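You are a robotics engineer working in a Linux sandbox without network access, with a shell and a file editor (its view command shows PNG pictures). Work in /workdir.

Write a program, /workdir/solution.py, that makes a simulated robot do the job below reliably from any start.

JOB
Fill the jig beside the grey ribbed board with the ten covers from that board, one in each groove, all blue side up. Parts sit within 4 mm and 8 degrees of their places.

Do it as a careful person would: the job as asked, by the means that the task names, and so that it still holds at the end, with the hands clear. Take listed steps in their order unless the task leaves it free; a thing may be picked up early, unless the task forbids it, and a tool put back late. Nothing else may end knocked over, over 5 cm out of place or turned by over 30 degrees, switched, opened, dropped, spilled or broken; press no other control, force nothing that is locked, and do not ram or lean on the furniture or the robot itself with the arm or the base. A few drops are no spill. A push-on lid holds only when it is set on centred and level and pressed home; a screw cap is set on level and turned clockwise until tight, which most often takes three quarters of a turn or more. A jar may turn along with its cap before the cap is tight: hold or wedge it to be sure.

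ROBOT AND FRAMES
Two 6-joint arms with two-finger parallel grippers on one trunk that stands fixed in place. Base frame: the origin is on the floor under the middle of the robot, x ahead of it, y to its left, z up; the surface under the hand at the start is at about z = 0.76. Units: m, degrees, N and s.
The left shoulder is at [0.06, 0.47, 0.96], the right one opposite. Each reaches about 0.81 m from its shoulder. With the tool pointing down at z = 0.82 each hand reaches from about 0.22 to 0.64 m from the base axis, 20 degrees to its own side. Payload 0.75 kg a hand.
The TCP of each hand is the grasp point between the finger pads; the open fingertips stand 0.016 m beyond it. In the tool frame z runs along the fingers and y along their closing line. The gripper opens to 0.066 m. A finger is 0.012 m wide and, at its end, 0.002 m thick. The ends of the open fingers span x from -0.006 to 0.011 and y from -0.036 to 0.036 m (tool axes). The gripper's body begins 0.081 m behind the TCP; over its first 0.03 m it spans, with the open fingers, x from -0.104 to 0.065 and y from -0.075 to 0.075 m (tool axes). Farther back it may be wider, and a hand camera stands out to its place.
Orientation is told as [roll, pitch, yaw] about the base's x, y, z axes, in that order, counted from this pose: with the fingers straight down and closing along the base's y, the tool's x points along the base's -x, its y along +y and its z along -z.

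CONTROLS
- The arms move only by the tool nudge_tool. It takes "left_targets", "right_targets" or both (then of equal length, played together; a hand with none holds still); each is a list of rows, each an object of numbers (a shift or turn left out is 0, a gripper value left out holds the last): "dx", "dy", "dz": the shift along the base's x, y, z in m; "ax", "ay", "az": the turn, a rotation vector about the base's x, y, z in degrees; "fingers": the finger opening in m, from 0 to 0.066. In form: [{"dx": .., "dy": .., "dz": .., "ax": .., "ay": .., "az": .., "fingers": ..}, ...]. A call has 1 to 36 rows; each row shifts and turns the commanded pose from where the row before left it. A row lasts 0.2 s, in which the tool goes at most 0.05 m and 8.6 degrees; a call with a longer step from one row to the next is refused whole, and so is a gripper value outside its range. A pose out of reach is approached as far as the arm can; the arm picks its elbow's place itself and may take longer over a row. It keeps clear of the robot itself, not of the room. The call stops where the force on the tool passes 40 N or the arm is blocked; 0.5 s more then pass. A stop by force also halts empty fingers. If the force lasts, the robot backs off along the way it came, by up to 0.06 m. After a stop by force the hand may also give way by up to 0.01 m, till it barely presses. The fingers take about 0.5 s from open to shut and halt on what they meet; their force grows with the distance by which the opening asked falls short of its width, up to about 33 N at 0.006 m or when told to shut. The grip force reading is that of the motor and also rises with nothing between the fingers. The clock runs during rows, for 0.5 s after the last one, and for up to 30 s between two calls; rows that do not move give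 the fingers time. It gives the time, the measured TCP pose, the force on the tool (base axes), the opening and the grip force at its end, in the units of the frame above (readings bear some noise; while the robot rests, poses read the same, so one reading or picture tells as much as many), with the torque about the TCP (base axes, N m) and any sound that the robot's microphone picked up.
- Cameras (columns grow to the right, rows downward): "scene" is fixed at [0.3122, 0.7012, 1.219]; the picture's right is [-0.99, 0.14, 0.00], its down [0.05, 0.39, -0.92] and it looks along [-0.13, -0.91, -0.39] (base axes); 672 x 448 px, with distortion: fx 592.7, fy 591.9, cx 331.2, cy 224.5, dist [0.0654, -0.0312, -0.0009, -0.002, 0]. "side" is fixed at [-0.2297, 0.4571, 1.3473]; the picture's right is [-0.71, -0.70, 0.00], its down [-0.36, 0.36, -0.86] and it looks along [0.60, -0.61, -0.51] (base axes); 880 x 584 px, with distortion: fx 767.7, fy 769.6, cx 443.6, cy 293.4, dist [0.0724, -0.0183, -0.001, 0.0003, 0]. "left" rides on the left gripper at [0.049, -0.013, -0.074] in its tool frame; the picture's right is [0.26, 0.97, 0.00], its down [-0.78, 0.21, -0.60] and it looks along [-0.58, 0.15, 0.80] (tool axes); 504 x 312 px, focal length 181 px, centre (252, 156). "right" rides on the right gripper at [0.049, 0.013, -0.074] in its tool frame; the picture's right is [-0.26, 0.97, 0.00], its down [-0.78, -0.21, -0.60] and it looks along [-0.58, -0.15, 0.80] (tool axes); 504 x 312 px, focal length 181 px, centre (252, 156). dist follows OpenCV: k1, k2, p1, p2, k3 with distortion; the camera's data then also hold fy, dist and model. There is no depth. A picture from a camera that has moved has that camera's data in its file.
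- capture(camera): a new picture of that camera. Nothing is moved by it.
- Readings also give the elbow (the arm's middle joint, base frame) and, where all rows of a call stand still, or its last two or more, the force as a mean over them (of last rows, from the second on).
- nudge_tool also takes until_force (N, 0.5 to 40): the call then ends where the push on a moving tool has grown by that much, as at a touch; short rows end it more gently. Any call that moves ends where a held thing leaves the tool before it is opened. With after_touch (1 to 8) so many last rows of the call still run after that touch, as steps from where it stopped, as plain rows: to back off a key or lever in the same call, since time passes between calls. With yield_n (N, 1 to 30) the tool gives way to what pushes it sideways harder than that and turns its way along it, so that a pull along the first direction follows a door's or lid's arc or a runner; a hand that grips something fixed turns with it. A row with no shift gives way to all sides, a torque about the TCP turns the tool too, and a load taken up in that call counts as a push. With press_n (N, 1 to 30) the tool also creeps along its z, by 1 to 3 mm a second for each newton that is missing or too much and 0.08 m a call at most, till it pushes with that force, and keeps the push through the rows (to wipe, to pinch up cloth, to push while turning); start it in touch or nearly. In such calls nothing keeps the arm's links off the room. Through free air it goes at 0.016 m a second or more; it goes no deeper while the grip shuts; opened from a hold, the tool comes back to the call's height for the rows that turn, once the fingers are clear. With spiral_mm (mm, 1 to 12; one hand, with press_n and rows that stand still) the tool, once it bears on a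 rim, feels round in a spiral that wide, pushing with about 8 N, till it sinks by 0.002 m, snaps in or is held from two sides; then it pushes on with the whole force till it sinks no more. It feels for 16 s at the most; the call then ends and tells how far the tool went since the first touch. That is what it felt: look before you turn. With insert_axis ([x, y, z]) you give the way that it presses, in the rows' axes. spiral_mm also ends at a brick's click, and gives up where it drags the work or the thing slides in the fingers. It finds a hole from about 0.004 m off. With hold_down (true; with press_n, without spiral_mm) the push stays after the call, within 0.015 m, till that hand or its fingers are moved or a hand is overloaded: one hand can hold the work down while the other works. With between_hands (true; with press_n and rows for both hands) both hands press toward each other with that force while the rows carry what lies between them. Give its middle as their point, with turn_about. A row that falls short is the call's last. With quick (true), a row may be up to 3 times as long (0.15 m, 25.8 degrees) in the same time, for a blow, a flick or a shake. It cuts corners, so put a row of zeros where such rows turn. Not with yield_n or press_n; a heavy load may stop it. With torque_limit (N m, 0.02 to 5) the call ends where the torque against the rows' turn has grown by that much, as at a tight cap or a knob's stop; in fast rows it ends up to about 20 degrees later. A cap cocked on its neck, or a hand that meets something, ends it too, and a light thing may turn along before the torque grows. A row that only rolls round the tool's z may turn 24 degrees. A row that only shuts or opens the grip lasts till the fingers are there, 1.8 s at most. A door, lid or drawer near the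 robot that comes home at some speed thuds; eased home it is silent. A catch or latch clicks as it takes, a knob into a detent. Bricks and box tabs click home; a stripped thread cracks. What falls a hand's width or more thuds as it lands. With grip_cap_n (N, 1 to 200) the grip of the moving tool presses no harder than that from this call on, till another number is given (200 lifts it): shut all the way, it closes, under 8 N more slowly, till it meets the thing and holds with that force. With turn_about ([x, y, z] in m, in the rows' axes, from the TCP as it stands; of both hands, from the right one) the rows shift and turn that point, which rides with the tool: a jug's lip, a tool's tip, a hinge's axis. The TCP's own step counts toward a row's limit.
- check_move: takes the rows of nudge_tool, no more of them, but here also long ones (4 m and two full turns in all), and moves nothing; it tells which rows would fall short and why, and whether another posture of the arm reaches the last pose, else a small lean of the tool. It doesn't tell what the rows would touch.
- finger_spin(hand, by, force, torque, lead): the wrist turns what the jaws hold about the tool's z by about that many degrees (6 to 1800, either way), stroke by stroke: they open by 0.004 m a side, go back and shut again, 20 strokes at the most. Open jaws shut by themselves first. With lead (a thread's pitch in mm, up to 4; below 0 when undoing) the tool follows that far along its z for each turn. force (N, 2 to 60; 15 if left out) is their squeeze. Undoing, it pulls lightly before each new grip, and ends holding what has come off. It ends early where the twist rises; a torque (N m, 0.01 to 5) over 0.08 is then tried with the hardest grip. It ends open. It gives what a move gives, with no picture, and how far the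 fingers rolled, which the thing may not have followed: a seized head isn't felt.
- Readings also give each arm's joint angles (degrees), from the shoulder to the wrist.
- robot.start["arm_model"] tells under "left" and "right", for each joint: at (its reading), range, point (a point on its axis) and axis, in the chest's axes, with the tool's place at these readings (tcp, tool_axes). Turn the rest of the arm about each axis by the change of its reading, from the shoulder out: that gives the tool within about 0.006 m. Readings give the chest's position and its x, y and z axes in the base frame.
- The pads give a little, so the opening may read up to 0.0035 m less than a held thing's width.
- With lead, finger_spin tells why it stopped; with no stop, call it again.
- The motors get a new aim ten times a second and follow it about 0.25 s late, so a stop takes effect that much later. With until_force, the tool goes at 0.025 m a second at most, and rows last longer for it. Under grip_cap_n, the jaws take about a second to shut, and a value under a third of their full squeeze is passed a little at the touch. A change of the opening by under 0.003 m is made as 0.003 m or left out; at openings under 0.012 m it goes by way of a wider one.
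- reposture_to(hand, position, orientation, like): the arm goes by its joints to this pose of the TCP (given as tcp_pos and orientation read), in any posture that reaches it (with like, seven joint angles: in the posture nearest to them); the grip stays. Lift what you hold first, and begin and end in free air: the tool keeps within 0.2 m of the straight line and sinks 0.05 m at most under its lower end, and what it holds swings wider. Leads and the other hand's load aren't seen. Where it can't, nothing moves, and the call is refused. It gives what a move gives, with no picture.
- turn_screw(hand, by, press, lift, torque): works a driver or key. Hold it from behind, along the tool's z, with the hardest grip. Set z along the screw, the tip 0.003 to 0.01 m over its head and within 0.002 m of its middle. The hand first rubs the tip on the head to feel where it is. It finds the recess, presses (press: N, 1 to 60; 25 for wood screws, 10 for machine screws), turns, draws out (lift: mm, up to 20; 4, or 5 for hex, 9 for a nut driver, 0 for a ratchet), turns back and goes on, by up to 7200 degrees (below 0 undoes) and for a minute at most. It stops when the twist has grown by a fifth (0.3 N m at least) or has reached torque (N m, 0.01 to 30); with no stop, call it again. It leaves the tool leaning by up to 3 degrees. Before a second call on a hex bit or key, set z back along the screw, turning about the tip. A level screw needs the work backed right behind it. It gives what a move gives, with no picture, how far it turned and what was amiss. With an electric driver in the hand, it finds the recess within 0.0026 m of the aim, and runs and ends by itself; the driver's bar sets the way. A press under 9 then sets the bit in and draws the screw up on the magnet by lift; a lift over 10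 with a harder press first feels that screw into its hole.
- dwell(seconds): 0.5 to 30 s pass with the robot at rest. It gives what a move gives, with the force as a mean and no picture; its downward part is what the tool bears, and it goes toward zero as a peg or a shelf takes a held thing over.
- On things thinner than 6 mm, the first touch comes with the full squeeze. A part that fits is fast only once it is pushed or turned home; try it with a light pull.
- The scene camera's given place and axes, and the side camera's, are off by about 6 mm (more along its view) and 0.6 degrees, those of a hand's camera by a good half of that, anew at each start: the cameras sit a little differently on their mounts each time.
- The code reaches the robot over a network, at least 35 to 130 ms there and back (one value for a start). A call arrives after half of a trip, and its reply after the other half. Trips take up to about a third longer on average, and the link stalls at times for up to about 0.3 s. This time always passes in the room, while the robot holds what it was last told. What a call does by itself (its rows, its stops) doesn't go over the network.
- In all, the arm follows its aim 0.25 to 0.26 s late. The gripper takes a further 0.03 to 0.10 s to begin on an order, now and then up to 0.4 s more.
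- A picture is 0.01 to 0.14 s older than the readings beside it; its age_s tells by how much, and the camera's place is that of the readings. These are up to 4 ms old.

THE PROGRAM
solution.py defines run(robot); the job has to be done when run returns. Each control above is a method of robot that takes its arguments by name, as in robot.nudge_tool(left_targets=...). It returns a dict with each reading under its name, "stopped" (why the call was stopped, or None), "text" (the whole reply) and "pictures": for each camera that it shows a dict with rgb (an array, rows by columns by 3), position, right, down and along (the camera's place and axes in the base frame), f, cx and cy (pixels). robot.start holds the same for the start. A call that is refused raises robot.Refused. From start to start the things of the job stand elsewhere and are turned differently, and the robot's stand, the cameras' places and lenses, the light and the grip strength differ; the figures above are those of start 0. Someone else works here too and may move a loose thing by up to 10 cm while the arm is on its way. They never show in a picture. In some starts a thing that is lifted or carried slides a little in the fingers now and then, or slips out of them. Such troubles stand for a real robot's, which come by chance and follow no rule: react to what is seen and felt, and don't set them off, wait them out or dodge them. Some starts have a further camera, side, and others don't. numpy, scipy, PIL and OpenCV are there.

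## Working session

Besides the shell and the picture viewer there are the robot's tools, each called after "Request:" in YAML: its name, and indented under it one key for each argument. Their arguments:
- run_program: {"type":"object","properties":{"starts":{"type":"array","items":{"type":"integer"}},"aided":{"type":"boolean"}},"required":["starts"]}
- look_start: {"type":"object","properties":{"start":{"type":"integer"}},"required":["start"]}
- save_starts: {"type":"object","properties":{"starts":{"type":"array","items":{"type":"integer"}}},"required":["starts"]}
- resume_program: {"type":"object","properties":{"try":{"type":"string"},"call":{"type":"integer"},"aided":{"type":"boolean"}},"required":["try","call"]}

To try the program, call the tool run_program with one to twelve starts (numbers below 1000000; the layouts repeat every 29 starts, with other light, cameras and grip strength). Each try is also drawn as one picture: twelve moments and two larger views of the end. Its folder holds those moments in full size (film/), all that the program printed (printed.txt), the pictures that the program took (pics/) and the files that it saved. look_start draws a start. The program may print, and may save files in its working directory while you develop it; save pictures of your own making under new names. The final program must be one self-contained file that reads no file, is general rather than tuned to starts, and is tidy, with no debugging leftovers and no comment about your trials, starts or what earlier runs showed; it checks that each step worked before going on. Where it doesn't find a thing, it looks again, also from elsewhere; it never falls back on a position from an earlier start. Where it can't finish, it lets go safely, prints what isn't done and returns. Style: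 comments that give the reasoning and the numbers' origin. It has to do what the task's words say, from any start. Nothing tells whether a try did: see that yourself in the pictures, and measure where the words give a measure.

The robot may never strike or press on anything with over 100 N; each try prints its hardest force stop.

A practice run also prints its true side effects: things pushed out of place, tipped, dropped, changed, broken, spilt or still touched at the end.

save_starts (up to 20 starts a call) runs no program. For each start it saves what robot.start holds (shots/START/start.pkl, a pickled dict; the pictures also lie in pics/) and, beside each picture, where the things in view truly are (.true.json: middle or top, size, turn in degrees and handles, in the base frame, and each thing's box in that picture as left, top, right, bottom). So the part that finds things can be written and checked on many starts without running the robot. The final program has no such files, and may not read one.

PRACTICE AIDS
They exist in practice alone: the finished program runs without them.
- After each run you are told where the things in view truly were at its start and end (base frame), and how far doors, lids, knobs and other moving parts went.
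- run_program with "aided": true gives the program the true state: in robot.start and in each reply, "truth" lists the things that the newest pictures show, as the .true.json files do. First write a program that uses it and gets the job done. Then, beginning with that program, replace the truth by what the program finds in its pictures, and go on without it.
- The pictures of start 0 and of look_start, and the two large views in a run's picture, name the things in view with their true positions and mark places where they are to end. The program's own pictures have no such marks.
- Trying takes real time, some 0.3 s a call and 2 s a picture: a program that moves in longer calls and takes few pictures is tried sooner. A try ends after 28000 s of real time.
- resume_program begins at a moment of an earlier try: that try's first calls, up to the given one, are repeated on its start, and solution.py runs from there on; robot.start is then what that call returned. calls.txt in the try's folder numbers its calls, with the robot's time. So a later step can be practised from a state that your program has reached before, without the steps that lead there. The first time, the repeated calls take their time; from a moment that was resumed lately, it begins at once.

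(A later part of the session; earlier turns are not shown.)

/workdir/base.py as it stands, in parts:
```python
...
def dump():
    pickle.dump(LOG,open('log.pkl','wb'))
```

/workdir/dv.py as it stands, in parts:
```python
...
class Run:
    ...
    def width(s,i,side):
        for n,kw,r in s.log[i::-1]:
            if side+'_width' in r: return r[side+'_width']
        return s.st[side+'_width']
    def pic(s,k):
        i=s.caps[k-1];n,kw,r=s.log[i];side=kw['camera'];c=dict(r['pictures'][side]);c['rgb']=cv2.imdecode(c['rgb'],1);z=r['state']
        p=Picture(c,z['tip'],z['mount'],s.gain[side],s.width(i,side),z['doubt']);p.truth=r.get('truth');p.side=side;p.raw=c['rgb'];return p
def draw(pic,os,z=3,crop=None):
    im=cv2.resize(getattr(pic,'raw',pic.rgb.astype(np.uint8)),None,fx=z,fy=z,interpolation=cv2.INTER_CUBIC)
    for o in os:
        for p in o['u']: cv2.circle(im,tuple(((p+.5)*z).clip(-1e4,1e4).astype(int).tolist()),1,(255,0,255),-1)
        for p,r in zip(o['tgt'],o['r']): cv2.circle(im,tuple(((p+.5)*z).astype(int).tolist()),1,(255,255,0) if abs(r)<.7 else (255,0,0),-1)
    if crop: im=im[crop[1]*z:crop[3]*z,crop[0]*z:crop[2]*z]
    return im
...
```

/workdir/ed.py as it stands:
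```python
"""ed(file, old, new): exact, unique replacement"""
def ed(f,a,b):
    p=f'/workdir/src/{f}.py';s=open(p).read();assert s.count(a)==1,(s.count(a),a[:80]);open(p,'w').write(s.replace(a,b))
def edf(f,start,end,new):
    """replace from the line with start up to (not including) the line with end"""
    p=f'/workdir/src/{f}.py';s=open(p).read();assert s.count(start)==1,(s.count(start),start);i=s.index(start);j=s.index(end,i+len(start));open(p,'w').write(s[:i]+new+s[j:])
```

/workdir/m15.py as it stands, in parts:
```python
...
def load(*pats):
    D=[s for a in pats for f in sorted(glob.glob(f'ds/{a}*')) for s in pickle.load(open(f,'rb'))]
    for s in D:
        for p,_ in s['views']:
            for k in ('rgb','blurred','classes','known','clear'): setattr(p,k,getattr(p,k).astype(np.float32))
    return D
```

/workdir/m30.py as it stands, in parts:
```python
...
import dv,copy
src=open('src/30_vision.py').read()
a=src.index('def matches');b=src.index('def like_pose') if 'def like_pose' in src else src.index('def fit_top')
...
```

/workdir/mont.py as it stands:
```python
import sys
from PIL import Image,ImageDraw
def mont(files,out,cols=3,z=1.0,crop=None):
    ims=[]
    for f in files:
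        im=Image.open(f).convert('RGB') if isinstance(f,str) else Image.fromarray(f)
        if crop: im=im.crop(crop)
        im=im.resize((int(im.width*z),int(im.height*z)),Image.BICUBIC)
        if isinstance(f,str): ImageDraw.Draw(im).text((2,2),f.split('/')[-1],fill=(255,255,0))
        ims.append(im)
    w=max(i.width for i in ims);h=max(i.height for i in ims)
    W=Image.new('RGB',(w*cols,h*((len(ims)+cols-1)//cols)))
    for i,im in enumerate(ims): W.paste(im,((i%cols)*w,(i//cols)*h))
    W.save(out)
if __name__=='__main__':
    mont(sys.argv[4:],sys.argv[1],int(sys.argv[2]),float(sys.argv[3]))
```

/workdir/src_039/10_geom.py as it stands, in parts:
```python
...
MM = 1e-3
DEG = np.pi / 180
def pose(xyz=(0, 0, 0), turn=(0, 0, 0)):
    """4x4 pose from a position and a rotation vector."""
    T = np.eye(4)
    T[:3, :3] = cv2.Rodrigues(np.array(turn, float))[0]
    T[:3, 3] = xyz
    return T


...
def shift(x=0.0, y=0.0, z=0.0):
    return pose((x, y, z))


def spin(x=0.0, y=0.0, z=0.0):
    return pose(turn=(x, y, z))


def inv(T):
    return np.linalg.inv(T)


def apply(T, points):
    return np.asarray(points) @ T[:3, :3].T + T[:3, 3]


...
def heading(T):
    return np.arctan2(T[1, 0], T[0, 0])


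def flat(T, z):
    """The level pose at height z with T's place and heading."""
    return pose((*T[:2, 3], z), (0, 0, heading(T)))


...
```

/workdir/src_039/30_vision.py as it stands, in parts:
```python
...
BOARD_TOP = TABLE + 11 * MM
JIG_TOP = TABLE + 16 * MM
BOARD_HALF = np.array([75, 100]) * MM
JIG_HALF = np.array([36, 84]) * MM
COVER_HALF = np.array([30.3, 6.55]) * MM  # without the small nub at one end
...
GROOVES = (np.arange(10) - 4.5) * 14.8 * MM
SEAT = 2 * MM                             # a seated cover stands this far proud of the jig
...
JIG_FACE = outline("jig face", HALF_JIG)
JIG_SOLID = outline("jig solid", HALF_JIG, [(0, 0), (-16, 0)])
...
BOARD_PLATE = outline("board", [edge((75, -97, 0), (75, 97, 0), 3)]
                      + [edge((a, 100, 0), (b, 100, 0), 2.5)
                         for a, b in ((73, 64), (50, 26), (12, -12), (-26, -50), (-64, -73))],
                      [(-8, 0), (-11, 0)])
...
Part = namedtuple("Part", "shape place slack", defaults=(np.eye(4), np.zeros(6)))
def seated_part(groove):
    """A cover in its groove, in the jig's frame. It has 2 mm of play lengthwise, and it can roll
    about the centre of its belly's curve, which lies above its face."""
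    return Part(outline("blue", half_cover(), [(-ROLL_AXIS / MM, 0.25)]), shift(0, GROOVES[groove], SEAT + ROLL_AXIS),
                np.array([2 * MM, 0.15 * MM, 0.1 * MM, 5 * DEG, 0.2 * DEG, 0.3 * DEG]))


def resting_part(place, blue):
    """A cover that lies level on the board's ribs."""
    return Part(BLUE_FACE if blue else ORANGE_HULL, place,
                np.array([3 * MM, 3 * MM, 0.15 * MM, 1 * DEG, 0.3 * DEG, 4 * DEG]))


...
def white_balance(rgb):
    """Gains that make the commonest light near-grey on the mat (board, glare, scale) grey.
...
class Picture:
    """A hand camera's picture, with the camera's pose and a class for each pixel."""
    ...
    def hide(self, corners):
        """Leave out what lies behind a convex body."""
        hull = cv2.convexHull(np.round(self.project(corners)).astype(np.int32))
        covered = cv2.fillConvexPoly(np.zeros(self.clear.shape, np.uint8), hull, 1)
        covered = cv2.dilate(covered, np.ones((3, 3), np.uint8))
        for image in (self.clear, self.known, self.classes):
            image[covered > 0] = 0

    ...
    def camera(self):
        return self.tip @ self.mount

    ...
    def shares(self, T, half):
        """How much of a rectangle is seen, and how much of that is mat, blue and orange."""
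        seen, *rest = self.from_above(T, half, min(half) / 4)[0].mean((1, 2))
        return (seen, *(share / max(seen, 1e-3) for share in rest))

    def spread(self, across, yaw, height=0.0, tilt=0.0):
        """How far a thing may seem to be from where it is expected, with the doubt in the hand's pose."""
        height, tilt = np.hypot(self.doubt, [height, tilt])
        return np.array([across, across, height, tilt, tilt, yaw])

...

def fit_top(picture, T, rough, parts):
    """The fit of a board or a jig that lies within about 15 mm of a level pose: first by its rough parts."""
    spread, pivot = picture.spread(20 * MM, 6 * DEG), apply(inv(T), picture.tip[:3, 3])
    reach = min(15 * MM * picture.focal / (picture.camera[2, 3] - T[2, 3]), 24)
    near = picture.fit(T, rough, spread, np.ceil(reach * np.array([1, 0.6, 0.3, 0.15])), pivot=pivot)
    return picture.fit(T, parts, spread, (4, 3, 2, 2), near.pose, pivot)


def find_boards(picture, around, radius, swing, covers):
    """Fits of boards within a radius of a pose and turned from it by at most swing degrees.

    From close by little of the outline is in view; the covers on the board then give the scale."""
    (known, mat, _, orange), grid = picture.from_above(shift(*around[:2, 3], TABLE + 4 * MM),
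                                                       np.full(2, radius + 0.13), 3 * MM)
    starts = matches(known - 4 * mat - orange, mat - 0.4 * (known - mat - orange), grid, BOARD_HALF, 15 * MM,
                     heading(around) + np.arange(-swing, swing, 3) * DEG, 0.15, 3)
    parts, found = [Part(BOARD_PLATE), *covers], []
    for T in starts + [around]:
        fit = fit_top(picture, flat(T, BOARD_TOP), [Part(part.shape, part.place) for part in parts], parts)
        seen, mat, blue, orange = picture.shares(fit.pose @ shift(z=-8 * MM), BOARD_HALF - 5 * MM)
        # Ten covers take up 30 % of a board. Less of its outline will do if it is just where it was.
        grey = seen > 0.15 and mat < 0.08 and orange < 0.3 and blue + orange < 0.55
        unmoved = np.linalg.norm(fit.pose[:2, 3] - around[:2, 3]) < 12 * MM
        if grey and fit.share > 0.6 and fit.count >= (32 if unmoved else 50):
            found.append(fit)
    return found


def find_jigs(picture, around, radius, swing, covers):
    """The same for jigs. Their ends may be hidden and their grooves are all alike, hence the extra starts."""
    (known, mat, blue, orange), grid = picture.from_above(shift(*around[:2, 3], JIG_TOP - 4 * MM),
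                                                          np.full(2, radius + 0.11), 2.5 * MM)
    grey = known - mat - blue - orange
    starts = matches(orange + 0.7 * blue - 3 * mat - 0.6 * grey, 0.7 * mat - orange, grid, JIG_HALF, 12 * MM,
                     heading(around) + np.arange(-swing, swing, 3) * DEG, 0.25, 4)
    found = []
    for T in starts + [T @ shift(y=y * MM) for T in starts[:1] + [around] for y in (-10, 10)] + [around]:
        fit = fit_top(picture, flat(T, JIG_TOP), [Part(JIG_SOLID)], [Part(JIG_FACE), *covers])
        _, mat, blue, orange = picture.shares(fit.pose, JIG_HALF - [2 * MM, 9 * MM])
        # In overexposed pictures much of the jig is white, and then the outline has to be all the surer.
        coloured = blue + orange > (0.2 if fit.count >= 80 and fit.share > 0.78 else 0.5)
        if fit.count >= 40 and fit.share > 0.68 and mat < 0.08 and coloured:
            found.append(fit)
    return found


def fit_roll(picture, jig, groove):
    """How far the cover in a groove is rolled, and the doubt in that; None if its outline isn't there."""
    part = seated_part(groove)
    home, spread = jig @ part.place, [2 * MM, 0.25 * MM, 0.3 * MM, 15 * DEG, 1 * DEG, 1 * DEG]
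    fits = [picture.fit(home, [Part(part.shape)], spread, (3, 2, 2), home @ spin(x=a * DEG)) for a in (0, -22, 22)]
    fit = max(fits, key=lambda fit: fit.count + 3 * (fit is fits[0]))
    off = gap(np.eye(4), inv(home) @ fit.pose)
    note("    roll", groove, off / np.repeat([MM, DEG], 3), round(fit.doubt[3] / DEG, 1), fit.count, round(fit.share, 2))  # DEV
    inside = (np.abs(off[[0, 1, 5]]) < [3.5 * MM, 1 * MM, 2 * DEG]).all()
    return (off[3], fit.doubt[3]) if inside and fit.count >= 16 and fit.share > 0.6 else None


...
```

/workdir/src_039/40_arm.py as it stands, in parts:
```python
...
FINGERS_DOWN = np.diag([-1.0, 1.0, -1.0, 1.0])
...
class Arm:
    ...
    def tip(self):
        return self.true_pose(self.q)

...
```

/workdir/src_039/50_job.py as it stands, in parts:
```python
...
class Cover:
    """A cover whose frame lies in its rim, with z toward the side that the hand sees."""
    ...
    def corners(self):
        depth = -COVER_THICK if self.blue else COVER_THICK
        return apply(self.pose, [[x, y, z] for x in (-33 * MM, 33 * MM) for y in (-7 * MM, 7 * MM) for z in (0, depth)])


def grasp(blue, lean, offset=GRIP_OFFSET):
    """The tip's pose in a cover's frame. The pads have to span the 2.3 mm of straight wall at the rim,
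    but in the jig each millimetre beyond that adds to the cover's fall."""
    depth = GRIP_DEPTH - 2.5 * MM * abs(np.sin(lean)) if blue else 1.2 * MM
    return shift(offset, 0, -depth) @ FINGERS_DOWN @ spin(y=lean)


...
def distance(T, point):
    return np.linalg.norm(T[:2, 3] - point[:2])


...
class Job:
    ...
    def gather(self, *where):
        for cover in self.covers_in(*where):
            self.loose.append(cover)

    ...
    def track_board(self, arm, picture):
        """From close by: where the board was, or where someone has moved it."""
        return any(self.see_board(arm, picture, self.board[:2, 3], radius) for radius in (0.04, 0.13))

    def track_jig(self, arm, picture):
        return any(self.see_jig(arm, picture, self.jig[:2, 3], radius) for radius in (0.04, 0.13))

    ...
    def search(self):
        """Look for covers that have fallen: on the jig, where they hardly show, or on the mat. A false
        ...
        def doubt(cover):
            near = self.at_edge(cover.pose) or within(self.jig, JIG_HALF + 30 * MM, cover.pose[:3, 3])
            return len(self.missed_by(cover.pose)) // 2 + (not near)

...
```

```bash
cd /workdir; grep -v "^$" runs/042_start106/printed.txt | grep -v "band\|roll\|gap\|settle" | cut -c1-190 | tail -42
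```

```text
[17]   picture 5 right
[17]    level 372 0.93 turn [1.  0.4] rise -0.4 tilt [ 0.9 -0.3] lift -0.7 doubt [0.4 0.2]
[17]   jig [ 414.9 -110.4  776. ] -31.3
[19]   picture 6 right
[19]    level 339 0.89 turn [-0.1 -0.1] rise -0.1 tilt [ 0.8 -0.4] lift -0.8 doubt [0.2 0.1]
[19]   jig [ 415.  -110.3  776. ] -31.4
[30]   pressed [-0.2  0.1 -0.2] 7.2
[34]   picture 7 right
[34]    level 173 0.93 turn [-1.3 -0.7] rise -0.7 tilt [-0.5 -1.1] lift -1.5 doubt [0.6 0.6]
[34]   jig [ 415.8 -111.8  776. ] -31.2
[34]     cover True [ 351.7 -149.1  779.1] -87 2 0.04
[36]   picture 8 right
[36]    level 490 0.95 turn [0.  0.3] rise 1.4 tilt [-0.5 -0.8] lift -0.2 doubt [0.2 0.2]
[36]   jig [ 414.6 -110.8  776. ] -31.3
[38]   picture 9 right
[38]    level 447 0.97 turn [ 0.3 -0.2] rise -0.4 tilt [-0.1 -1. ] lift -0.5 doubt [0.2 0.2]
[38]   jig [ 415.3 -110.6  776. ] -31.2
[38] choose left True [447.9 149.5 775.9] 84 lean 30 effort 42
[41]   picture 10 left
[41]    level 289 0.97 turn [-2.9 -0.2] rise 4.8 tilt [-3.2  5.2] lift 5.5 doubt [0.4 0.1]
[41]   board [365.2 126.3 771. ] -90.4
[41]     cover True [443.7 163.1 776. ] 83 57 0.98
[41]   away [  4.2 -12.9   4.3  -2.7  -0.6   0.9]
[43]   picture 11 left
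[43]    level 239 0.91 turn [ 0.2 -0.1] rise -0.2 tilt [-3.   5.2] lift 5.3 doubt [0.4 0.1]
[43]   board [365.  126.1 771. ] -90.6
[43]     cover True [443.7 162.7 776. ] 83 57 0.98
[43]   away [ 0.8 -0.3 -0.3 -0.  -0.2  0.2]
[45]   shut 0.0124 [-0.1  0.   0. ]
[47]   picture 12 left
[47]    held [-0.1  0.1 -0.   0.1  0.3 -0.3] tip in cover [ 9.3 -0.1 -2. ] 32 0.89 [0.8 0.2 1.  1.  2.7 0.4]
[47] fill left 6 1
[50]   picture 13 left
[50]    held [-0.5 -0.3 -0.5 -0.1  0.3 -0. ] tip in cover [ 9.6  0.3 -1.5] 20 0.56 [0.8 0.2 0.9 1.  2.8 0.5]
Setback: the jig isn't where it was.
[54] put left [364. -30. 760.]
[57]   picture 14 left
[57]    held [ 0.1 -0.  -0.2  0.2  1.3 -0.5] tip in cover [ 9.   0.1 -1.7] 36 1.0 [0.5 0.2 0.8 1.  2.5 0.4]
[57]    level 82 0.98 turn [1.8 1.6] rise -3.0 tilt [-1.2  6.7] lift 2.3 doubt [1.7 1.4]
[57]   jig [ 400.9 -120.6  776. ] -34.9
Not done: groove 4 has no cover with its blue side up; groove 5 has no cover with its blue side up; groove 6 has no cover with its blue side up; groove 7 has no cover with its blue side up.
cpu 6.351441812
```

```bash
cd /workdir && cat > n3.py <<'E'
from dv import *
import dv
R=Run('042_start106')
R.gain={k:white_balance(pickle.load(open('shots/106/start.pkl','rb'))['pictures'][k]['rgb']) for k in ('left','right')}
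p=R.pic(13)
held=Cover(p.tip@inv(grasp(True,30*DEG)),True); p.hide(held.corners())
jig=pose((.4153,-.1106,JIG_TOP),(0,0,-31.2*DEG))
print(p.doubt/[MM,DEG])
parts=[seated_part(g) for g in (0,1,2,7,8,9)]
os=[]
_ft=fit_top
def ft(picture,T,rough,parts):
    fit=_ft(picture,T,rough,parts); print(T[:3,3]/MM,round(heading(T)/DEG,1),'->',fit.pose[:3,3]/MM,round(heading(fit.pose)/DEG,1),fit.count,round(fit.share,2),np.array(picture.shares(fit.pose, JIG_HALF - [2 * MM, 9 * MM])))
    os.append(draw(p,[p.debug],2,(140,0,490,230))); return fit
dv.fit_top=ft
print(len(find_jigs(p,jig,.04,60,parts)))
mont(os[:6],'v/pv.png',cols=3,z=1)
print(len(find_jigs(p,jig,.04,60,[])))
E
python3 n3.py
```

```text
[2.53 2.  ]
[ 395.3 -148.1  776. ] -37.2 -> [ 393.02 -146.    774.9 ] -36.4 129 0.4 [0.65 0.01 0.36 0.54]
[ 355.3 -155.6  776. ] -82.2 -> [ 362.57 -155.74  774.36] -80.0 12 0.04 [0.53 0.11 0.25 0.56]
[397.8 -98.1 776. ] 7.8 -> [ 401.19 -100.31  775.92] 5.6 7 0.03 [0.42 0.16 0.15 0.66]
[ 389.25 -156.07  776.  ] -37.2 -> [ 392.91 -145.93  775.21] -36.3 130 0.4 [0.65 0.01 0.38 0.54]
[ 401.35 -140.13  776.  ] -37.2 -> [ 404.12 -128.6   777.06] -35.6 196 0.6 [0.62 0.   0.3  0.6 ]
[ 410.12 -119.15  776.  ] -31.2 -> [ 404.1  -128.63  777.08] -35.5 199 0.62 [0.62 0.   0.3  0.6 ]
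[ 420.48 -102.05  776.  ] -31.2 -> [ 424.28 -104.24  772.92] -35.9 94 0.23 [0.66 0.2  0.12 0.56]
[ 415.3 -110.6  776. ] -31.2 -> [ 423.1  -103.88  774.84] -35.1 74 0.18 [0.65 0.21 0.12 0.58]
0
[ 395.3 -148.1  776. ] -37.2 -> [ 392.21 -145.78  776.54] -35.9 79 0.77 [0.65 0.01 0.42 0.53]
[ 355.3 -155.6  776. ] -82.2 -> [ 362.57 -154.94  774.56] -81.0 7 0.09 [0.52 0.11 0.23 0.58]
[397.8 -98.1 776. ] 7.8 -> [ 401.19 -100.31  775.92] 5.6 7 0.08 [0.42 0.16 0.15 0.66]
[ 389.25 -156.07  776.  ] -37.2 -> [ 391.95 -145.91  776.77] -35.7 80 0.78 [0.66 0.02 0.42 0.53]
[ 401.35 -140.13  776.  ] -37.2 -> [ 404.9  -128.66  777.15] -35.6 81 0.69 [0.63 0.   0.32 0.57]
[ 410.12 -119.15  776.  ] -31.2 -> [ 404.89 -128.67  777.16] -35.6 81 0.69 [0.63 0.   0.32 0.57]
[ 420.48 -102.05  776.  ] -31.2 -> [ 424.14 -101.43  776.34] -35.6 62 0.52 [0.65 0.22 0.12 0.56]
[ 415.3 -110.6  776. ] -31.2 -> [ 424.05 -101.54  776.28] -35.6 62 0.53 [0.65 0.22 0.11 0.57]
4
```

View /workdir/v/pv.png

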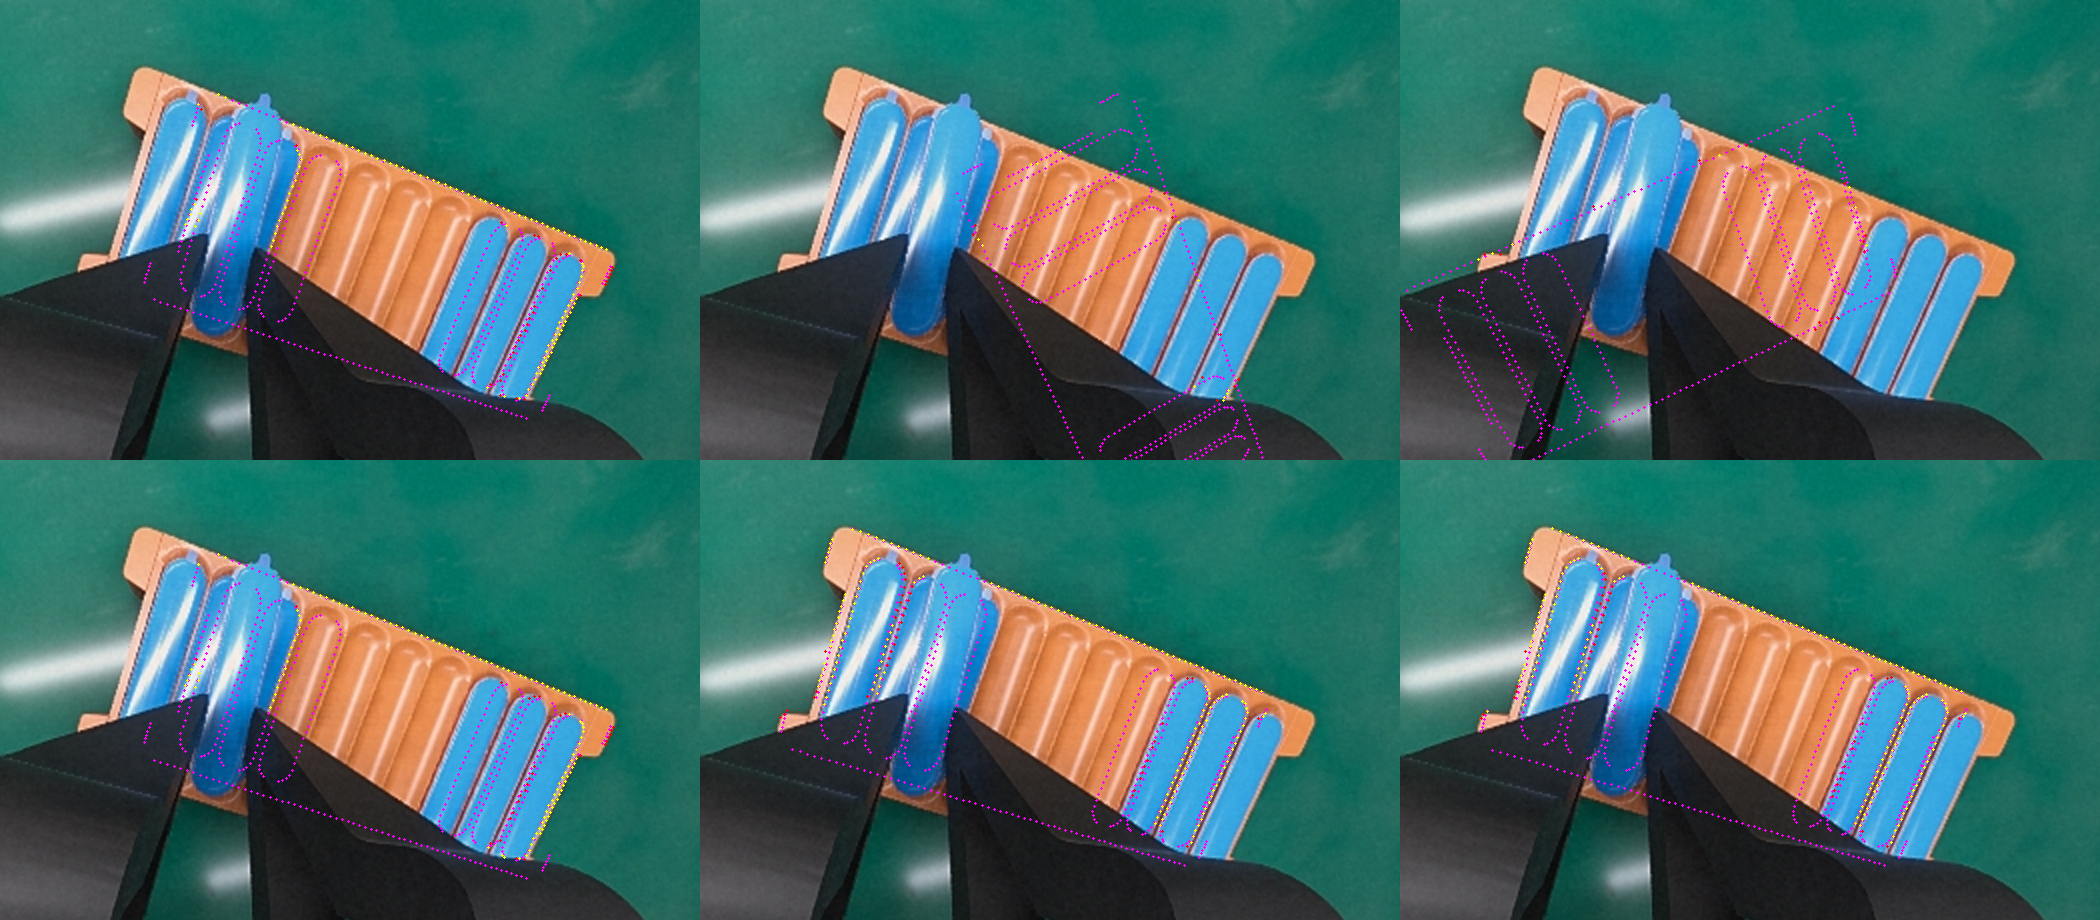

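```bash
cd /workdir && grep -l jigset *.py; nproc; ls runs/*/log.pkl | wc -l; ls -d runs/03[0-9]*; cat $(grep -l jigset *.py | head -1) | head -50
```

```text
m32.py
m33.py
m6.py
m7.py
2
85
runs/030_start4
runs/030_start42
runs/031_start60
runs/032_start61
runs/032_start62
runs/032_start63
runs/032_start64
runs/032_start65
runs/032_start66
runs/032_start67
runs/032_start68
runs/033_start64
runs/034_start66
runs/035_start68
runs/036_start100
runs/036_start101
runs/036_start102
runs/036_start103
runs/036_start104
runs/038_start100
runs/039_start105
runs/039_start106
runs/039_start107
runs/039_start108
runs/039_start109
runs/039_start110
from m30 import *
J=pickle.load(open('jigset.pkl','rb'))
items=[(o['name'],k,T,o['C']) for o in D for k,T in o['V']]+[(o['name'],o['k'],o['T'],[(c[0]/MM,c[1]/MM,c[2]/MM,c[3]/DEG,c[4]) for c in o['C']]) for o in J]
y,x=np.meshgrid(*[np.arange(-round(h/.001),round(h/.001)+1)*.001 for h in (.096,.05)]);G=np.dstack([x,y,0*x])
S=[];cnt={}
for name,k,T,C in items:
    O=[c for c in C if c[4]>120 and abs(c[0])<25 and abs(c[1])<75]
    if not O: continue
    cnt[name]=cnt.get(name,0)+1
    if cnt[name]>9: continue
    if name not in runs: runs.clear();runs[name]=Run(name)
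    p=runs[name].pic(k);px=p.project(apply(T,G+[0,0,.0015]))
    raw=p.sample(cv2.GaussianBlur(p.raw.astype(np.float32),(0,0),.8),px);ok=p.sample(cv2.erode(p.classes[...,3].copy(),np.ones((3,3))),px)>.99
    m=np.zeros_like(ok);j=ok&(abs(x)<.034)&(abs(y)<.082)
    for c in O:
        P=pose((c[0]*MM,c[1]*MM,0),(0,0,c[3]*DEG));m|=ok&within(P,COVER_HALF-[4*MM,2*MM],G);j&=~within(P,COVER_HALF+3*MM,G)
    if m.sum()<100 or j.sum()<300: continue
    e,_=dv.redder(p,T,G)
    cv=np.polyfit(raw[j][:,1],raw[j][:,2],2);rb=raw[...,2]-np.polyval(cv,raw[...,1])
    print(name,k,p.side[0],'jigR',np.median(raw[j][:,0]).round(),'covR',np.median(raw[m][:,0]).round(),'G',np.median(raw[j][:,1]).round(),np.median(raw[m][:,1]).round(),'rR %.2f±%.2f'%(e[m].mean(),e[j].std()),'rB %.1f±%.1f'%(rb[m].mean(),rb[j].std()))
    S.append((name,k,raw[j],raw[m]))
pickle.dump(S,open('v/m32.pkl','wb'))
```

```bash
cd /workdir && cat > n4.py <<'E'
"""dataset of close jig and board views with reference poses"""
from dv import *
import re
rng=np.random.default_rng(0); out=[]
for name in ['031_start60']+[f'032_start{n}' for n in range(61,69)]+['030_start4','030_start42']:
    try: R=Run(name)
    except Exception as e: print(name,e); continue
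    items=[];k=None
    for l in open(f'runs/{name}/printed.txt'):
        m=re.search(r'picture (\d+) ',l)
        if m: k=int(m[1]); held=None
        m=re.search(r'tip in cover \[(.*?)\]',l)
        if m: held=np.array(m[1].split(),float)*MM
        m=re.search(r'\]   jig \[(.*?)\] (\S+)',l)
        if m: items.append((k,held,pose(np.array(m[1].split(),float)*MM,(0,0,float(m[2])*DEG))))
    n=0
    for j in rng.permutation(len(items)):
        k,held,jig=items[j]; p=R.pic(k)
        if p.tip[2,3]>.9 or distance(jig,p.tip[:2,3])>.1: continue
        if held is None and rng.random()<.6: continue
        H=None
        if held is not None:
            lean=np.arcsin(p.tip[2,0]); c=[flat(p.tip@FINGERS_DOWN,0)]
            Rm=min([(FINGERS_DOWN@spin(y=s*lean)) for s in (1,-1)],key=lambda T:-(p.tip@T)[2,2])
            H=Rm@shift(*-held); p.hide(Cover(p.tip@H,True).corners())
        f=p.fit(jig,[Part(JIG_FACE)],p.spread(3*MM,1*DEG,2*MM,2*DEG),(8,5,3,2,2),pivot=apply(inv(jig),p.tip[:3,3]))
        fl=[g for g in range(10) if (fit_roll(p,f.pose,g) is not None and abs(fit_roll(p,f.pose,g)[0])<10*DEG) or (p.shares(f.pose@shift(0,GROOVES[g],SEAT),COVER_HALF-[6*MM,2*MM])[2]>.8)]
        f=p.fit(f.pose,[Part(JIG_FACE)]+[seated_part(g) for g in fl],p.spread(3*MM,1*DEG,2*MM,2*DEG),(4,3,2,2),pivot=apply(inv(jig),p.tip[:3,3]))
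        if f.share<.8: continue
        ref=flat(f.pose,JIG_TOP); tip=ref@inv(f.pose)@p.tip
        out.append(dict(name=name,k=k,shot=dict(rgb=p.raw,f=p.focal,cx=p.centre[0]+.5,cy=p.centre[1]+.5),tip=tip,mount=p.mount,gain=R.gain[p.side],width=R.width(R.caps[k-1],p.side),H=H,jig=ref,fl=fl,count=f.count,share=f.share))
        n+=1
        if n>=14: break
    print(name,len(items),n,flush=True)
pickle.dump(out,open('closejig.pkl','wb'))
print(len(out),sum(o['H'] is not None for o in out),np.bincount([len(o['fl']) for o in out]),np.percentile([o['share'] for o in out],[5,25,50]))
E
time python3 n4.py
cat > n5.py <<'E'
"""find_jigs under errors of the hand's pose"""
from dv import *
import dv,time,multiprocessing as mp
cv2.setNumThreads(1)
D=pickle.load(open('closejig.pkl','rb')); TILT=float(sys.argv[1]); MODE=sys.argv[2] if len(sys.argv)>2 else ''
class A:
    def level(s,p,fit,h): s.fit=fit; return fit.pose
def one(i):
    o=D[i]; rng=np.random.default_rng(i)
    tip=o['tip'].copy(); tip[:3,:3]=spin(*rng.normal(0,[TILT,TILT,2.5])*DEG)[:3,:3]@tip[:3,:3]; tip[:3,3]+=rng.normal(0,[9,9,TILT*1.3])*MM
    p=Picture(o['shot'],tip,o['mount'],o['gain'],o['width'],np.array([2.5*MM,2*DEG]))
    if o['H'] is not None: p.hide(Cover(p.tip@o['H'],True).corners())
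    J=Job.__new__(Job); J.jig=o['jig']; J.filled=np.isin(np.arange(10),o['fl']); J.askew=np.zeros(10,bool); a=A(); t=time.process_time()
    if 'bad' in MODE:
        for g in rng.permutation(np.flatnonzero(~J.filled))[:3]: J.filled[g]=True
    ok=J.track_jig(a,p); t=time.process_time()-t
    if not ok: return 'none',t,i,0,0,0
    e=np.linalg.norm((inv(o['jig'])@o['tip'])[:3,3]-(inv(a.fit.pose)@tip)[:3,3])/MM
    return ('right' if e<1.5 else 'rough' if e<4 else 'wrong'),t,i,round(e,1),int(a.fit.count),round(float(a.fit.share),2)
with mp.Pool(2) as P: r=P.map(one,range(len(D)))
import collections
print(collections.Counter(x[0] for x in r),'cpu',np.mean([x[1] for x in r]).round(2))
print([(x[0],*x[2:],len(D[x[2]]['fl'])) for x in r if x[0]!='right'])
E
export OMP_NUM_THREADS=1 OPENBLAS_NUM_THREADS=1; time python3 n5.py 2; python3 n5.py 3.5
```

```text
031_start60 106 14
032_start61 97 14
032_start62 56 14
032_start63 73 14
032_start64 233 14
032_start65 62 14
032_start66 164 14
032_start67 87 14
032_start68 33 14
030_start4 68 14
030_start42 67 14
154 80 [ 9  8 13 13  8 12 14 10 14 19 34] [0.9  0.95 0.97]
Counter({'right': 151, 'rough': 3}) cpu 0.22
[('rough', 4, np.float64(2.4), 233, 0.88, 3), ('rough', 70, np.float64(1.8), 95, 0.98, 0), ('rough', 82, np.float64(1.6), 188, 0.9, 2)]
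Counter({'right': 144, 'none': 4, 'rough': 3, 'wrong': 3}) cpu 0.22
[('rough', 4, np.float64(2.5), 235, 0.89, 3), ('none', 6, 0, 0, 0, 9), ('wrong', 8, np.float64(15.7), 134, 0.81, 2), ('rough', 13, np.float64(2.4), 181, 0.94, 2), ('none', 55, 0, 0, 0, 6), ('wrong', 70, np.float64(4.1), 94, 0.99, 0), ('wrong', 72, np.float64(4.1), 366, 0.98, 5), ('rough', 106, np.float64(1.9), 144, 0.97, 0), ('none', 108, 0, 0, 0, 9), ('none', 150, 0, 0, 0, 8)]
real	0m27.232s
user	0m37.205s
sys	0m0.376s

real	0m19.290s
user	0m36.723s
sys	0m0.533s
```

```bash
cd /workdir && export OMP_NUM_THREADS=1 OPENBLAS_NUM_THREADS=1; python3 n5.py 2 bad | cut -c1-600; python3 n5.py 5 | cut -c1-300; python3 - <<'E'
from ed import *
edf('src/30_vision.py','def fit_top(','def find_boards(','''def fit_top(picture, T, rough, parts, loose=False):
    """The fit of a board or a jig that lies within about 15 mm of a level pose: first by its rough parts.

    loose: for a hand whose height and tilt are far from what is thought, so that only one end would be caught."""
    spread, pivot = picture.spread(20 * MM, 6 * DEG), apply(inv(T), picture.tip[:3, 3])
    reach = min(15 * MM * picture.focal / (picture.camera[2, 3] - T[2, 3]), 24)
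    if loose:
        spread, reach = picture.spread(20 * MM, 6 * DEG, 8 * MM, 5 * DEG), 1.5 * reach
    near = picture.fit(T, rough, spread, np.ceil(reach * np.array([1] * loose + [1, 0.6, 0.3, 0.15])), pivot=pivot)
    return picture.fit(T, parts, spread, (4, 3, 2, 2), near.pose, pivot)


''')
edf('src/30_vision.py','''    found = []
    for T in starts + [T @ shift(y=y * MM)''','def fit_roll(','''    starts += [T @ shift(y=y * MM) for T in starts[:1] + [around] for y in (-10, 10)] + [around]
    found = []
    for loose in (False, True):
        for T in starts:
            fit = fit_top(picture, flat(T, JIG_TOP), [Part(JIG_SOLID)], [Part(JIG_FACE), *covers], loose)
            _, mat, blue, orange = picture.shares(fit.pose, JIG_HALF - [2 * MM, 9 * MM])
            # Covers that have been rolled don't fit, and in overexposed pictures much of the jig is white.
            # Then its own outline has to be all the surer.
            sure = fit.parts[0].count >= 80 and fit.parts[0].share > 0.8 or fit.count >= 80 and fit.share > 0.78
            if mat < 0.08 and (sure and blue + orange > 0.2
                               or fit.count >= 40 and fit.share > 0.68 and blue + orange > 0.5):
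                found.append(fit)
        if any(fit.share > 0.88 for fit in found):
            break
    return found


''')
E
for a in 2 3.5 5 "2 bad" "3.5 bad"; do python3 n5.py $a | sed 's/np.float64//g'| cut -c1-600; done
```

```text
Counter({'right': 114, 'none': 39, 'rough': 1}) cpu 0.31
[('rough', 4, np.float64(2.4), 233, 0.68, 3), ('none', 8, 0, 0, 0, 2), ('none', 10, 0, 0, 0, 2), ('none', 11, 0, 0, 0, 2), ('none', 24, 0, 0, 0, 2), ('none', 31, 0, 0, 0, 2), ('none', 32, 0, 0, 0, 1), ('none', 38, 0, 0, 0, 1), ('none', 40, 0, 0, 0, 3), ('none', 41, 0, 0, 0, 3), ('none', 42, 0, 0, 0, 0), ('none', 43, 0, 0, 0, 3), ('none', 46, 0, 0, 0, 0), ('none', 47, 0, 0, 0, 3), ('none', 50, 0, 0, 0, 1), ('none', 64, 0, 0, 0, 4), ('none', 70, 0, 0, 0, 0), ('none', 74, 0, 0, 0, 1), ('none', 77, 0, 0, 0, 2), ('none', 79, 0, 0, 0, 2), ('none', 80, 0, 0, 0, 4), ('none', 82, 0, 0, 0, 2), ('none', 
Counter({'right': 129, 'none': 16, 'rough': 6, 'wrong': 3}) cpu 0.27
[('rough', 2, np.float64(1.7), 148, 0.97, 1), ('rough', 4, np.float64(2.5), 233, 0.88, 3), ('none', 6, 0, 0, 0, 9), ('none', 8, 0, 0, 0, 2), ('none', 13, 0, 0, 0, 2), ('none', 26, 0, 0, 0, 10), ('none', 30, 0, 0, 0, 9), ('wrong', 48, np.float64(13.9), 55, 0.82, 3), ('none', 55, 0, 0, 0, 6), ('wrong'
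Counter({'right': 151, 'rough': 3}) cpu 0.25
[('rough', 4, (2.4), 233, 0.88, 3), ('rough', 70, (1.8), 95, 0.98, 0), ('rough', 82, (1.6), 188, 0.9, 2)]
Counter({'right': 144, 'none': 4, 'rough': 3, 'wrong': 3}) cpu 0.25
[('rough', 4, (2.5), 235, 0.89, 3), ('none', 6, 0, 0, 0, 9), ('wrong', 8, (15.7), 134, 0.81, 2), ('rough', 13, (2.4), 181, 0.94, 2), ('none', 55, 0, 0, 0, 6), ('wrong', 70, (4.1), 94, 0.99, 0), ('wrong', 72, (4.1), 366, 0.98, 5), ('rough', 106, (1.9), 144, 0.97, 0), ('none', 108, 0, 0, 0, 9), ('none', 150, 0, 0, 0, 8)]
Counter({'right': 129, 'none': 16, 'rough': 6, 'wrong': 3}) cpu 0.27
[('rough', 2, (1.7), 148, 0.97, 1), ('rough', 4, (2.5), 233, 0.88, 3), ('none', 6, 0, 0, 0, 9), ('none', 8, 0, 0, 0, 2), ('none', 13, 0, 0, 0, 2), ('none', 26, 0, 0, 0, 10), ('none', 30, 0, 0, 0, 9), ('wrong', 48, (13.9), 55, 0.82, 3), ('none', 55, 0, 0, 0, 6), ('wrong', 70, (6.7), 85, 0.89, 0), ('wrong', 72, (5.7), 364, 0.98, 5), ('none', 80, 0, 0, 0, 4), ('none', 82, 0, 0, 0, 2), ('rough', 96, (2.1), 114, 0.95, 0), ('rough', 106, (2.7), 143, 0.96, 0), ('none', 108, 0, 0, 0, 9), ('none', 111, 0, 0, 0, 10), ('none', 112, 0, 0, 0, 5), ('none', 113, 0, 0, 0, 5), ('none', 125, 0, 0, 0, 6), ('none
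Counter({'right': 114, 'none': 39, 'rough': 1}) cpu 0.33
[('rough', 4, (2.4), 233, 0.68, 3), ('none', 8, 0, 0, 0, 2), ('none', 10, 0, 0, 0, 2), ('none', 11, 0, 0, 0, 2), ('none', 24, 0, 0, 0, 2), ('none', 31, 0, 0, 0, 2), ('none', 32, 0, 0, 0, 1), ('none', 38, 0, 0, 0, 1), ('none', 40, 0, 0, 0, 3), ('none', 41, 0, 0, 0, 3), ('none', 42, 0, 0, 0, 0), ('none', 43, 0, 0, 0, 3), ('none', 46, 0, 0, 0, 0), ('none', 47, 0, 0, 0, 3), ('none', 50, 0, 0, 0, 1), ('none', 64, 0, 0, 0, 4), ('none', 70, 0, 0, 0, 0), ('none', 74, 0, 0, 0, 1), ('none', 77, 0, 0, 0, 2), ('none', 79, 0, 0, 0, 2), ('none', 80, 0, 0, 0, 4), ('none', 82, 0, 0, 0, 2), ('none', 91, 0, 0, 
Counter({'right': 108, 'none': 42, 'rough': 3, 'wrong': 1}) cpu 0.35
[('rough', 4, (2.5), 235, 0.69, 3), ('none', 6, 0, 0, 0, 9), ('none', 8, 0, 0, 0, 2), ('none', 10, 0, 0, 0, 2), ('none', 11, 0, 0, 0, 2), ('rough', 13, (2.4), 180, 0.73, 2), ('none', 24, 0, 0, 0, 2), ('none', 31, 0, 0, 0, 2), ('none', 32, 0, 0, 0, 1), ('none', 38, 0, 0, 0, 1), ('none', 40, 0, 0, 0, 3), ('none', 41, 0, 0, 0, 3), ('none', 42, 0, 0, 0, 0), ('none', 43, 0, 0, 0, 3), ('none', 46, 0, 0, 0, 0), ('none', 47, 0, 0, 0, 3), ('none', 50, 0, 0, 0, 1), ('none', 55, 0, 0, 0, 6), ('none', 64, 0, 0, 0, 4), ('none', 70, 0, 0, 0, 0), ('wrong', 72, (4.1), 366, 0.75, 5), ('none', 74, 0, 0, 0, 1), Traceback (most recent call last):
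  File "<stdin>", line 2, in <module>
  File "/workdir/ed.py", line 6, in edf
    p=f'/workdir/src/{f}.py';s=open(p).read();assert s.count(start)==1,(s.count(start),start);i=s.index(start);j=s.index(end,i+len(start));open(p,'w').write(s[:i]+new+s[j:])
                               ~~~~^^^
FileNotFoundError: [Errno 2] No such file or directory: '/workdir/src/src/30_vision.py.py'
```

```bash
cd /workdir && export OMP_NUM_THREADS=1 OPENBLAS_NUM_THREADS=1; python3 - <<'E'
from ed import *
edf('30_vision','def fit_top(','def find_boards(','''def fit_top(picture, T, rough, parts, loose=False):
    """The fit of a board or a jig that lies within about 15 mm of a level pose: first by its rough parts.

    loose: for a hand whose height and tilt are far from what is thought, so that only one end would be caught."""
    spread, pivot = picture.spread(20 * MM, 6 * DEG), apply(inv(T), picture.tip[:3, 3])
    reach = min(15 * MM * picture.focal / (picture.camera[2, 3] - T[2, 3]), 24)
    if loose:
        spread, reach = picture.spread(20 * MM, 6 * DEG, 8 * MM, 5 * DEG), 1.5 * reach
    near = picture.fit(T, rough, spread, np.ceil(reach * np.array([1] * loose + [1, 0.6, 0.3, 0.15])), pivot=pivot)
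    return picture.fit(T, parts, spread, (4, 3, 2, 2), near.pose, pivot)


''')
edf('30_vision','''    found = []
    for T in starts + [T @ shift(y=y * MM)''','def fit_roll(','''    starts += [T @ shift(y=y * MM) for T in starts[:1] + [around] for y in (-10, 10)] + [around]
    found = []
    for loose in (False, True):
        for T in starts:
            fit = fit_top(picture, flat(T, JIG_TOP), [Part(JIG_SOLID)], [Part(JIG_FACE), *covers], loose)
            _, mat, blue, orange = picture.shares(fit.pose, JIG_HALF - [2 * MM, 9 * MM])
            # Covers that have been rolled don't fit, and in overexposed pictures much of the jig is white.
            # Then its own outline has to be all the surer.
            sure = fit.parts[0].count >= 80 and fit.parts[0].share > 0.8 or fit.count >= 80 and fit.share > 0.78
            if mat < 0.08 and (sure and blue + orange > 0.2
                               or fit.count >= 40 and fit.share > 0.68 and blue + orange > 0.5):
                found.append(fit)
        if any(fit.share > 0.88 for fit in found):
            break
    return found


''')
E
for a in 2 3.5 5 "2 bad" "3.5 bad"; do python3 n5.py $a | sed 's/np.float64//g'| cut -c1-600; done
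```

```text
Counter({'right': 151, 'rough': 3}) cpu 0.23
[('rough', 4, (2.4), 233, 0.88, 3), ('rough', 70, (1.8), 95, 0.98, 0), ('rough', 82, (1.6), 188, 0.9, 2)]
Counter({'right': 149, 'rough': 3, 'wrong': 2}) cpu 0.23
[('rough', 4, (2.5), 235, 0.89, 3), ('rough', 13, (2.4), 181, 0.94, 2), ('wrong', 70, (4.1), 94, 0.99, 0), ('wrong', 72, (4.1), 366, 0.98, 5), ('rough', 106, (1.9), 144, 0.97, 0)]
Counter({'right': 145, 'rough': 6, 'wrong': 2, 'none': 1}) cpu 0.25
[('rough', 2, (1.7), 148, 0.97, 1), ('rough', 4, (2.5), 233, 0.88, 3), ('none', 8, 0, 0, 0, 2), ('wrong', 70, (6.7), 85, 0.89, 0), ('wrong', 72, (5.7), 364, 0.98, 5), ('rough', 96, (2.1), 114, 0.95, 0), ('rough', 106, (2.7), 143, 0.96, 0), ('rough', 138, (2.2), 549, 0.95, 7), ('rough', 147, (2.1), 70, 0.95, 0)]
Counter({'right': 149, 'none': 3, 'rough': 2}) cpu 0.35
[('rough', 4, (2.4), 233, 0.68, 3), ('rough', 70, (1.8), 95, 0.39, 0), ('none', 82, 0, 0, 0, 2), ('none', 144, 0, 0, 0, 0), ('none', 147, 0, 0, 0, 0)]
Counter({'right': 150, 'rough': 2, 'none': 2}) cpu 0.33
[('rough', 4, (2.5), 235, 0.69, 3), ('rough', 82, (1.7), 254, 0.7, 2), ('none', 144, 0, 0, 0, 0), ('none', 147, 0, 0, 0, 0)]
```

```bash
cd /workdir && cat > n6.py <<'E'
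"""dataset of close board views with reference poses"""
from dv import *
import re
rng=np.random.default_rng(0); out=[]
for name in ['031_start60']+[f'032_start{n}' for n in range(61,69)]+['030_start4','030_start42']:
    R=Run(name); items=[];k=None
    for l in open(f'runs/{name}/printed.txt'):
        m=re.search(r'picture (\d+) ',l)
        if m: k=int(m[1]); held=None
        m=re.search(r'tip in cover \[(.*?)\]',l)
        if m: held=1
        m=re.search(r'\]   board \[(.*?)\] (\S+)',l)
        if m and not held: items.append((k,pose(np.array(m[1].split(),float)*MM,(0,0,float(m[2])*DEG))))
    n=0
    for j in rng.permutation(len(items)):
        k,B=items[j]; p=R.pic(k)
        if p.tip[2,3]>.83: continue
        piv=apply(inv(B),p.tip[:3,3])
        f=p.fit(B,[Part(BOARD_PLATE)],p.spread(3*MM,1*DEG,2*MM,2*DEG),(8,5,3,2,2),pivot=piv)
        ref=flat(f.pose,BOARD_TOP); p.tip=ref@inv(f.pose)@p.tip
        J=Job.__new__(Job); J.board=ref; J.jig=None; J.loose=[]; J.gather(p,ref,BOARD_HALF+10*MM,J.on_board)
        parts=[resting_part(inv(ref)@c.pose,c.blue) for c in J.loose]
        f=p.fit(ref,[Part(BOARD_PLATE)]+parts,p.spread(3*MM,1*DEG,2*MM,2*DEG),(4,3,2,2),pivot=piv)
        if f.share<.75: continue
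        ref2=flat(f.pose,BOARD_TOP); tip=ref2@inv(f.pose)@p.tip
        out.append(dict(name=name,k=k,shot=dict(rgb=p.raw,f=p.focal,cx=p.centre[0]+.5,cy=p.centre[1]+.5),tip=tip,mount=p.mount,gain=R.gain[p.side],width=R.width(R.caps[k-1],p.side),board=ref2,cov=[(ref2@inv(ref)@c.pose,c.blue) for c in J.loose],count=f.count,share=f.share))
        n+=1
        if n>=12: break
pickle.dump(out,open('closeboard.pkl','wb'))
print(len(out),np.bincount([len(o['cov']) for o in out]),np.percentile([o['share'] for o in out],[5,25,50]))
E
export OMP_NUM_THREADS=1 OPENBLAS_NUM_THREADS=1; time python3 n6.py
cat > n7.py <<'E'
"""find_boards under errors of the hand's pose"""
from dv import *
import dv,time,multiprocessing as mp
cv2.setNumThreads(1)
D=pickle.load(open('closeboard.pkl','rb')); TILT=float(sys.argv[1]); MODE=sys.argv[2] if len(sys.argv)>2 else ''
class A:
    def level(s,p,fit,h): s.fit=fit; return fit.pose
def one(i):
    o=D[i]; rng=np.random.default_rng(i)
    tip=o['tip'].copy(); tip[:3,:3]=spin(*rng.normal(0,[TILT,TILT,2.5])*DEG)[:3,:3]@tip[:3,:3]; tip[:3,3]+=rng.normal(0,[9,9,TILT*1.3])*MM
    p=Picture(o['shot'],tip,o['mount'],o['gain'],o['width'],np.array([2.5*MM,2*DEG]))
    J=Job.__new__(Job); J.board=o['board']; J.loose=[Cover(T,b) for T,b in o['cov']]; a=A(); t=time.process_time()
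    if 'bad' in MODE:
        for c in J.loose[:2]: c.pose=c.pose@shift(y=15*MM)
    ok=J.track_board(a,p); t=time.process_time()-t
    if not ok: return 'none',t,i,0,0,0
    e=np.linalg.norm((inv(o['board'])@o['tip'])[:3,3]-(inv(a.fit.pose)@tip)[:3,3])/MM
    return ('right' if e<2 else 'rough' if e<6 else 'wrong'),t,i,round(e,1),int(a.fit.count),round(float(a.fit.share),2),round(float(a.fit.doubt[2]/MM),1)
with mp.Pool(2) as P: r=P.map(one,range(len(D)))
import collections
print(collections.Counter(x[0] for x in r),'cpu',np.mean([x[1] for x in r]).round(2))
print([(x[0],*x[2:],len(D[x[2]]['cov'])) for x in r if x[0] in ('none','wrong')])
E
for a in 2 3.5 5 "2 bad"; do python3 n7.py $a | sed 's/np.float64//g'| cut -c1-600; done
```

```text
130 [ 1 33 23 18 28 21  3  3] [0.86 0.91 0.94]
Counter({'right': 126, 'rough': 3, 'wrong': 1}) cpu 0.12
[('wrong', 36, (10.8), 79, 0.77, 2.1, 5)]
Counter({'right': 109, 'rough': 15, 'wrong': 4, 'none': 2}) cpu 0.13
[('wrong', 26, (7.4), 99, 0.65, 1.1, 4), ('wrong', 36, (10.6), 68, 0.65, 2.1, 5), ('none', 92, 0, 0, 0, 1), ('none', 107, 0, 0, 0, 3), ('wrong', 115, (14.4), 79, 0.87, 2.1, 2), ('wrong', 125, (11.0), 56, 0.74, 0.8, 1)]
Counter({'right': 82, 'rough': 23, 'none': 16, 'wrong': 9}) cpu 0.14
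[('wrong', 3, (9.9), 141, 0.61, 1.6, 3), ('none', 13, 0, 0, 0, 4), ('wrong', 22, (6.5), 205, 0.85, 0.9, 4), ('none', 23, 0, 0, 0, 3), ('none', 26, 0, 0, 0, 4), ('none', 30, 0, 0, 0, 5), ('wrong', 36, (10.1), 66, 0.62, 2.1, 5), ('wrong', 54, (25.5), 63, 0.64, 2.5, 1), ('none', 63, 0, 0, 0, 3), ('wrong', 66, (6.1), 139, 0.89, 1.6, 4), ('none', 68, 0, 0, 0, 4), ('wrong', 80, (12.0), 99, 0.72, 1.7, 1), ('none', 82, 0, 0, 0, 4), ('wrong', 83, (8.3), 130, 0.73, 1.4, 4), ('wrong', 86, (9.3), 103, 0.77, 1.2, 1), ('none', 92, 0, 0, 0, 1), ('none', 99, 0, 0, 0, 1), ('none', 107, 0, 0, 0, 3), ('none', 10
Counter({'right': 64, 'none': 33, 'wrong': 24, 'rough': 9}) cpu 0.16
[('wrong', 1, (14.9), 88, 0.64, 1.1, 2), ('wrong', 2, (11.5), 219, 0.82, 0.5, 4), ('none', 3, 0, 0, 0, 3), ('wrong', 6, (14.1), 182, 0.84, 0.6, 2), ('wrong', 8, (11.9), 79, 0.78, 1.6, 2), ('none', 9, 0, 0, 0, 1), ('none', 10, 0, 0, 0, 5), ('wrong', 11, (14.6), 85, 0.77, 0.7, 1), ('none', 12, 0, 0, 0, 1), ('wrong', 14, (14.0), 188, 0.65, 0.8, 5), ('none', 16, 0, 0, 0, 3), ('wrong', 18, (13.2), 129, 0.65, 0.6, 5), ('none', 20, 0, 0, 0, 2), ('none', 22, 0, 0, 0, 4), ('none', 26, 0, 0, 0, 4), ('wrong', 31, (9.5), 127, 0.81, 0.6, 1), ('wrong', 32, (13.2), 141, 0.81, 0.7, 2), ('wrong', 36, (10.8), 7
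real	0m30.919s
user	0m30.540s
sys	0m0.331s
```

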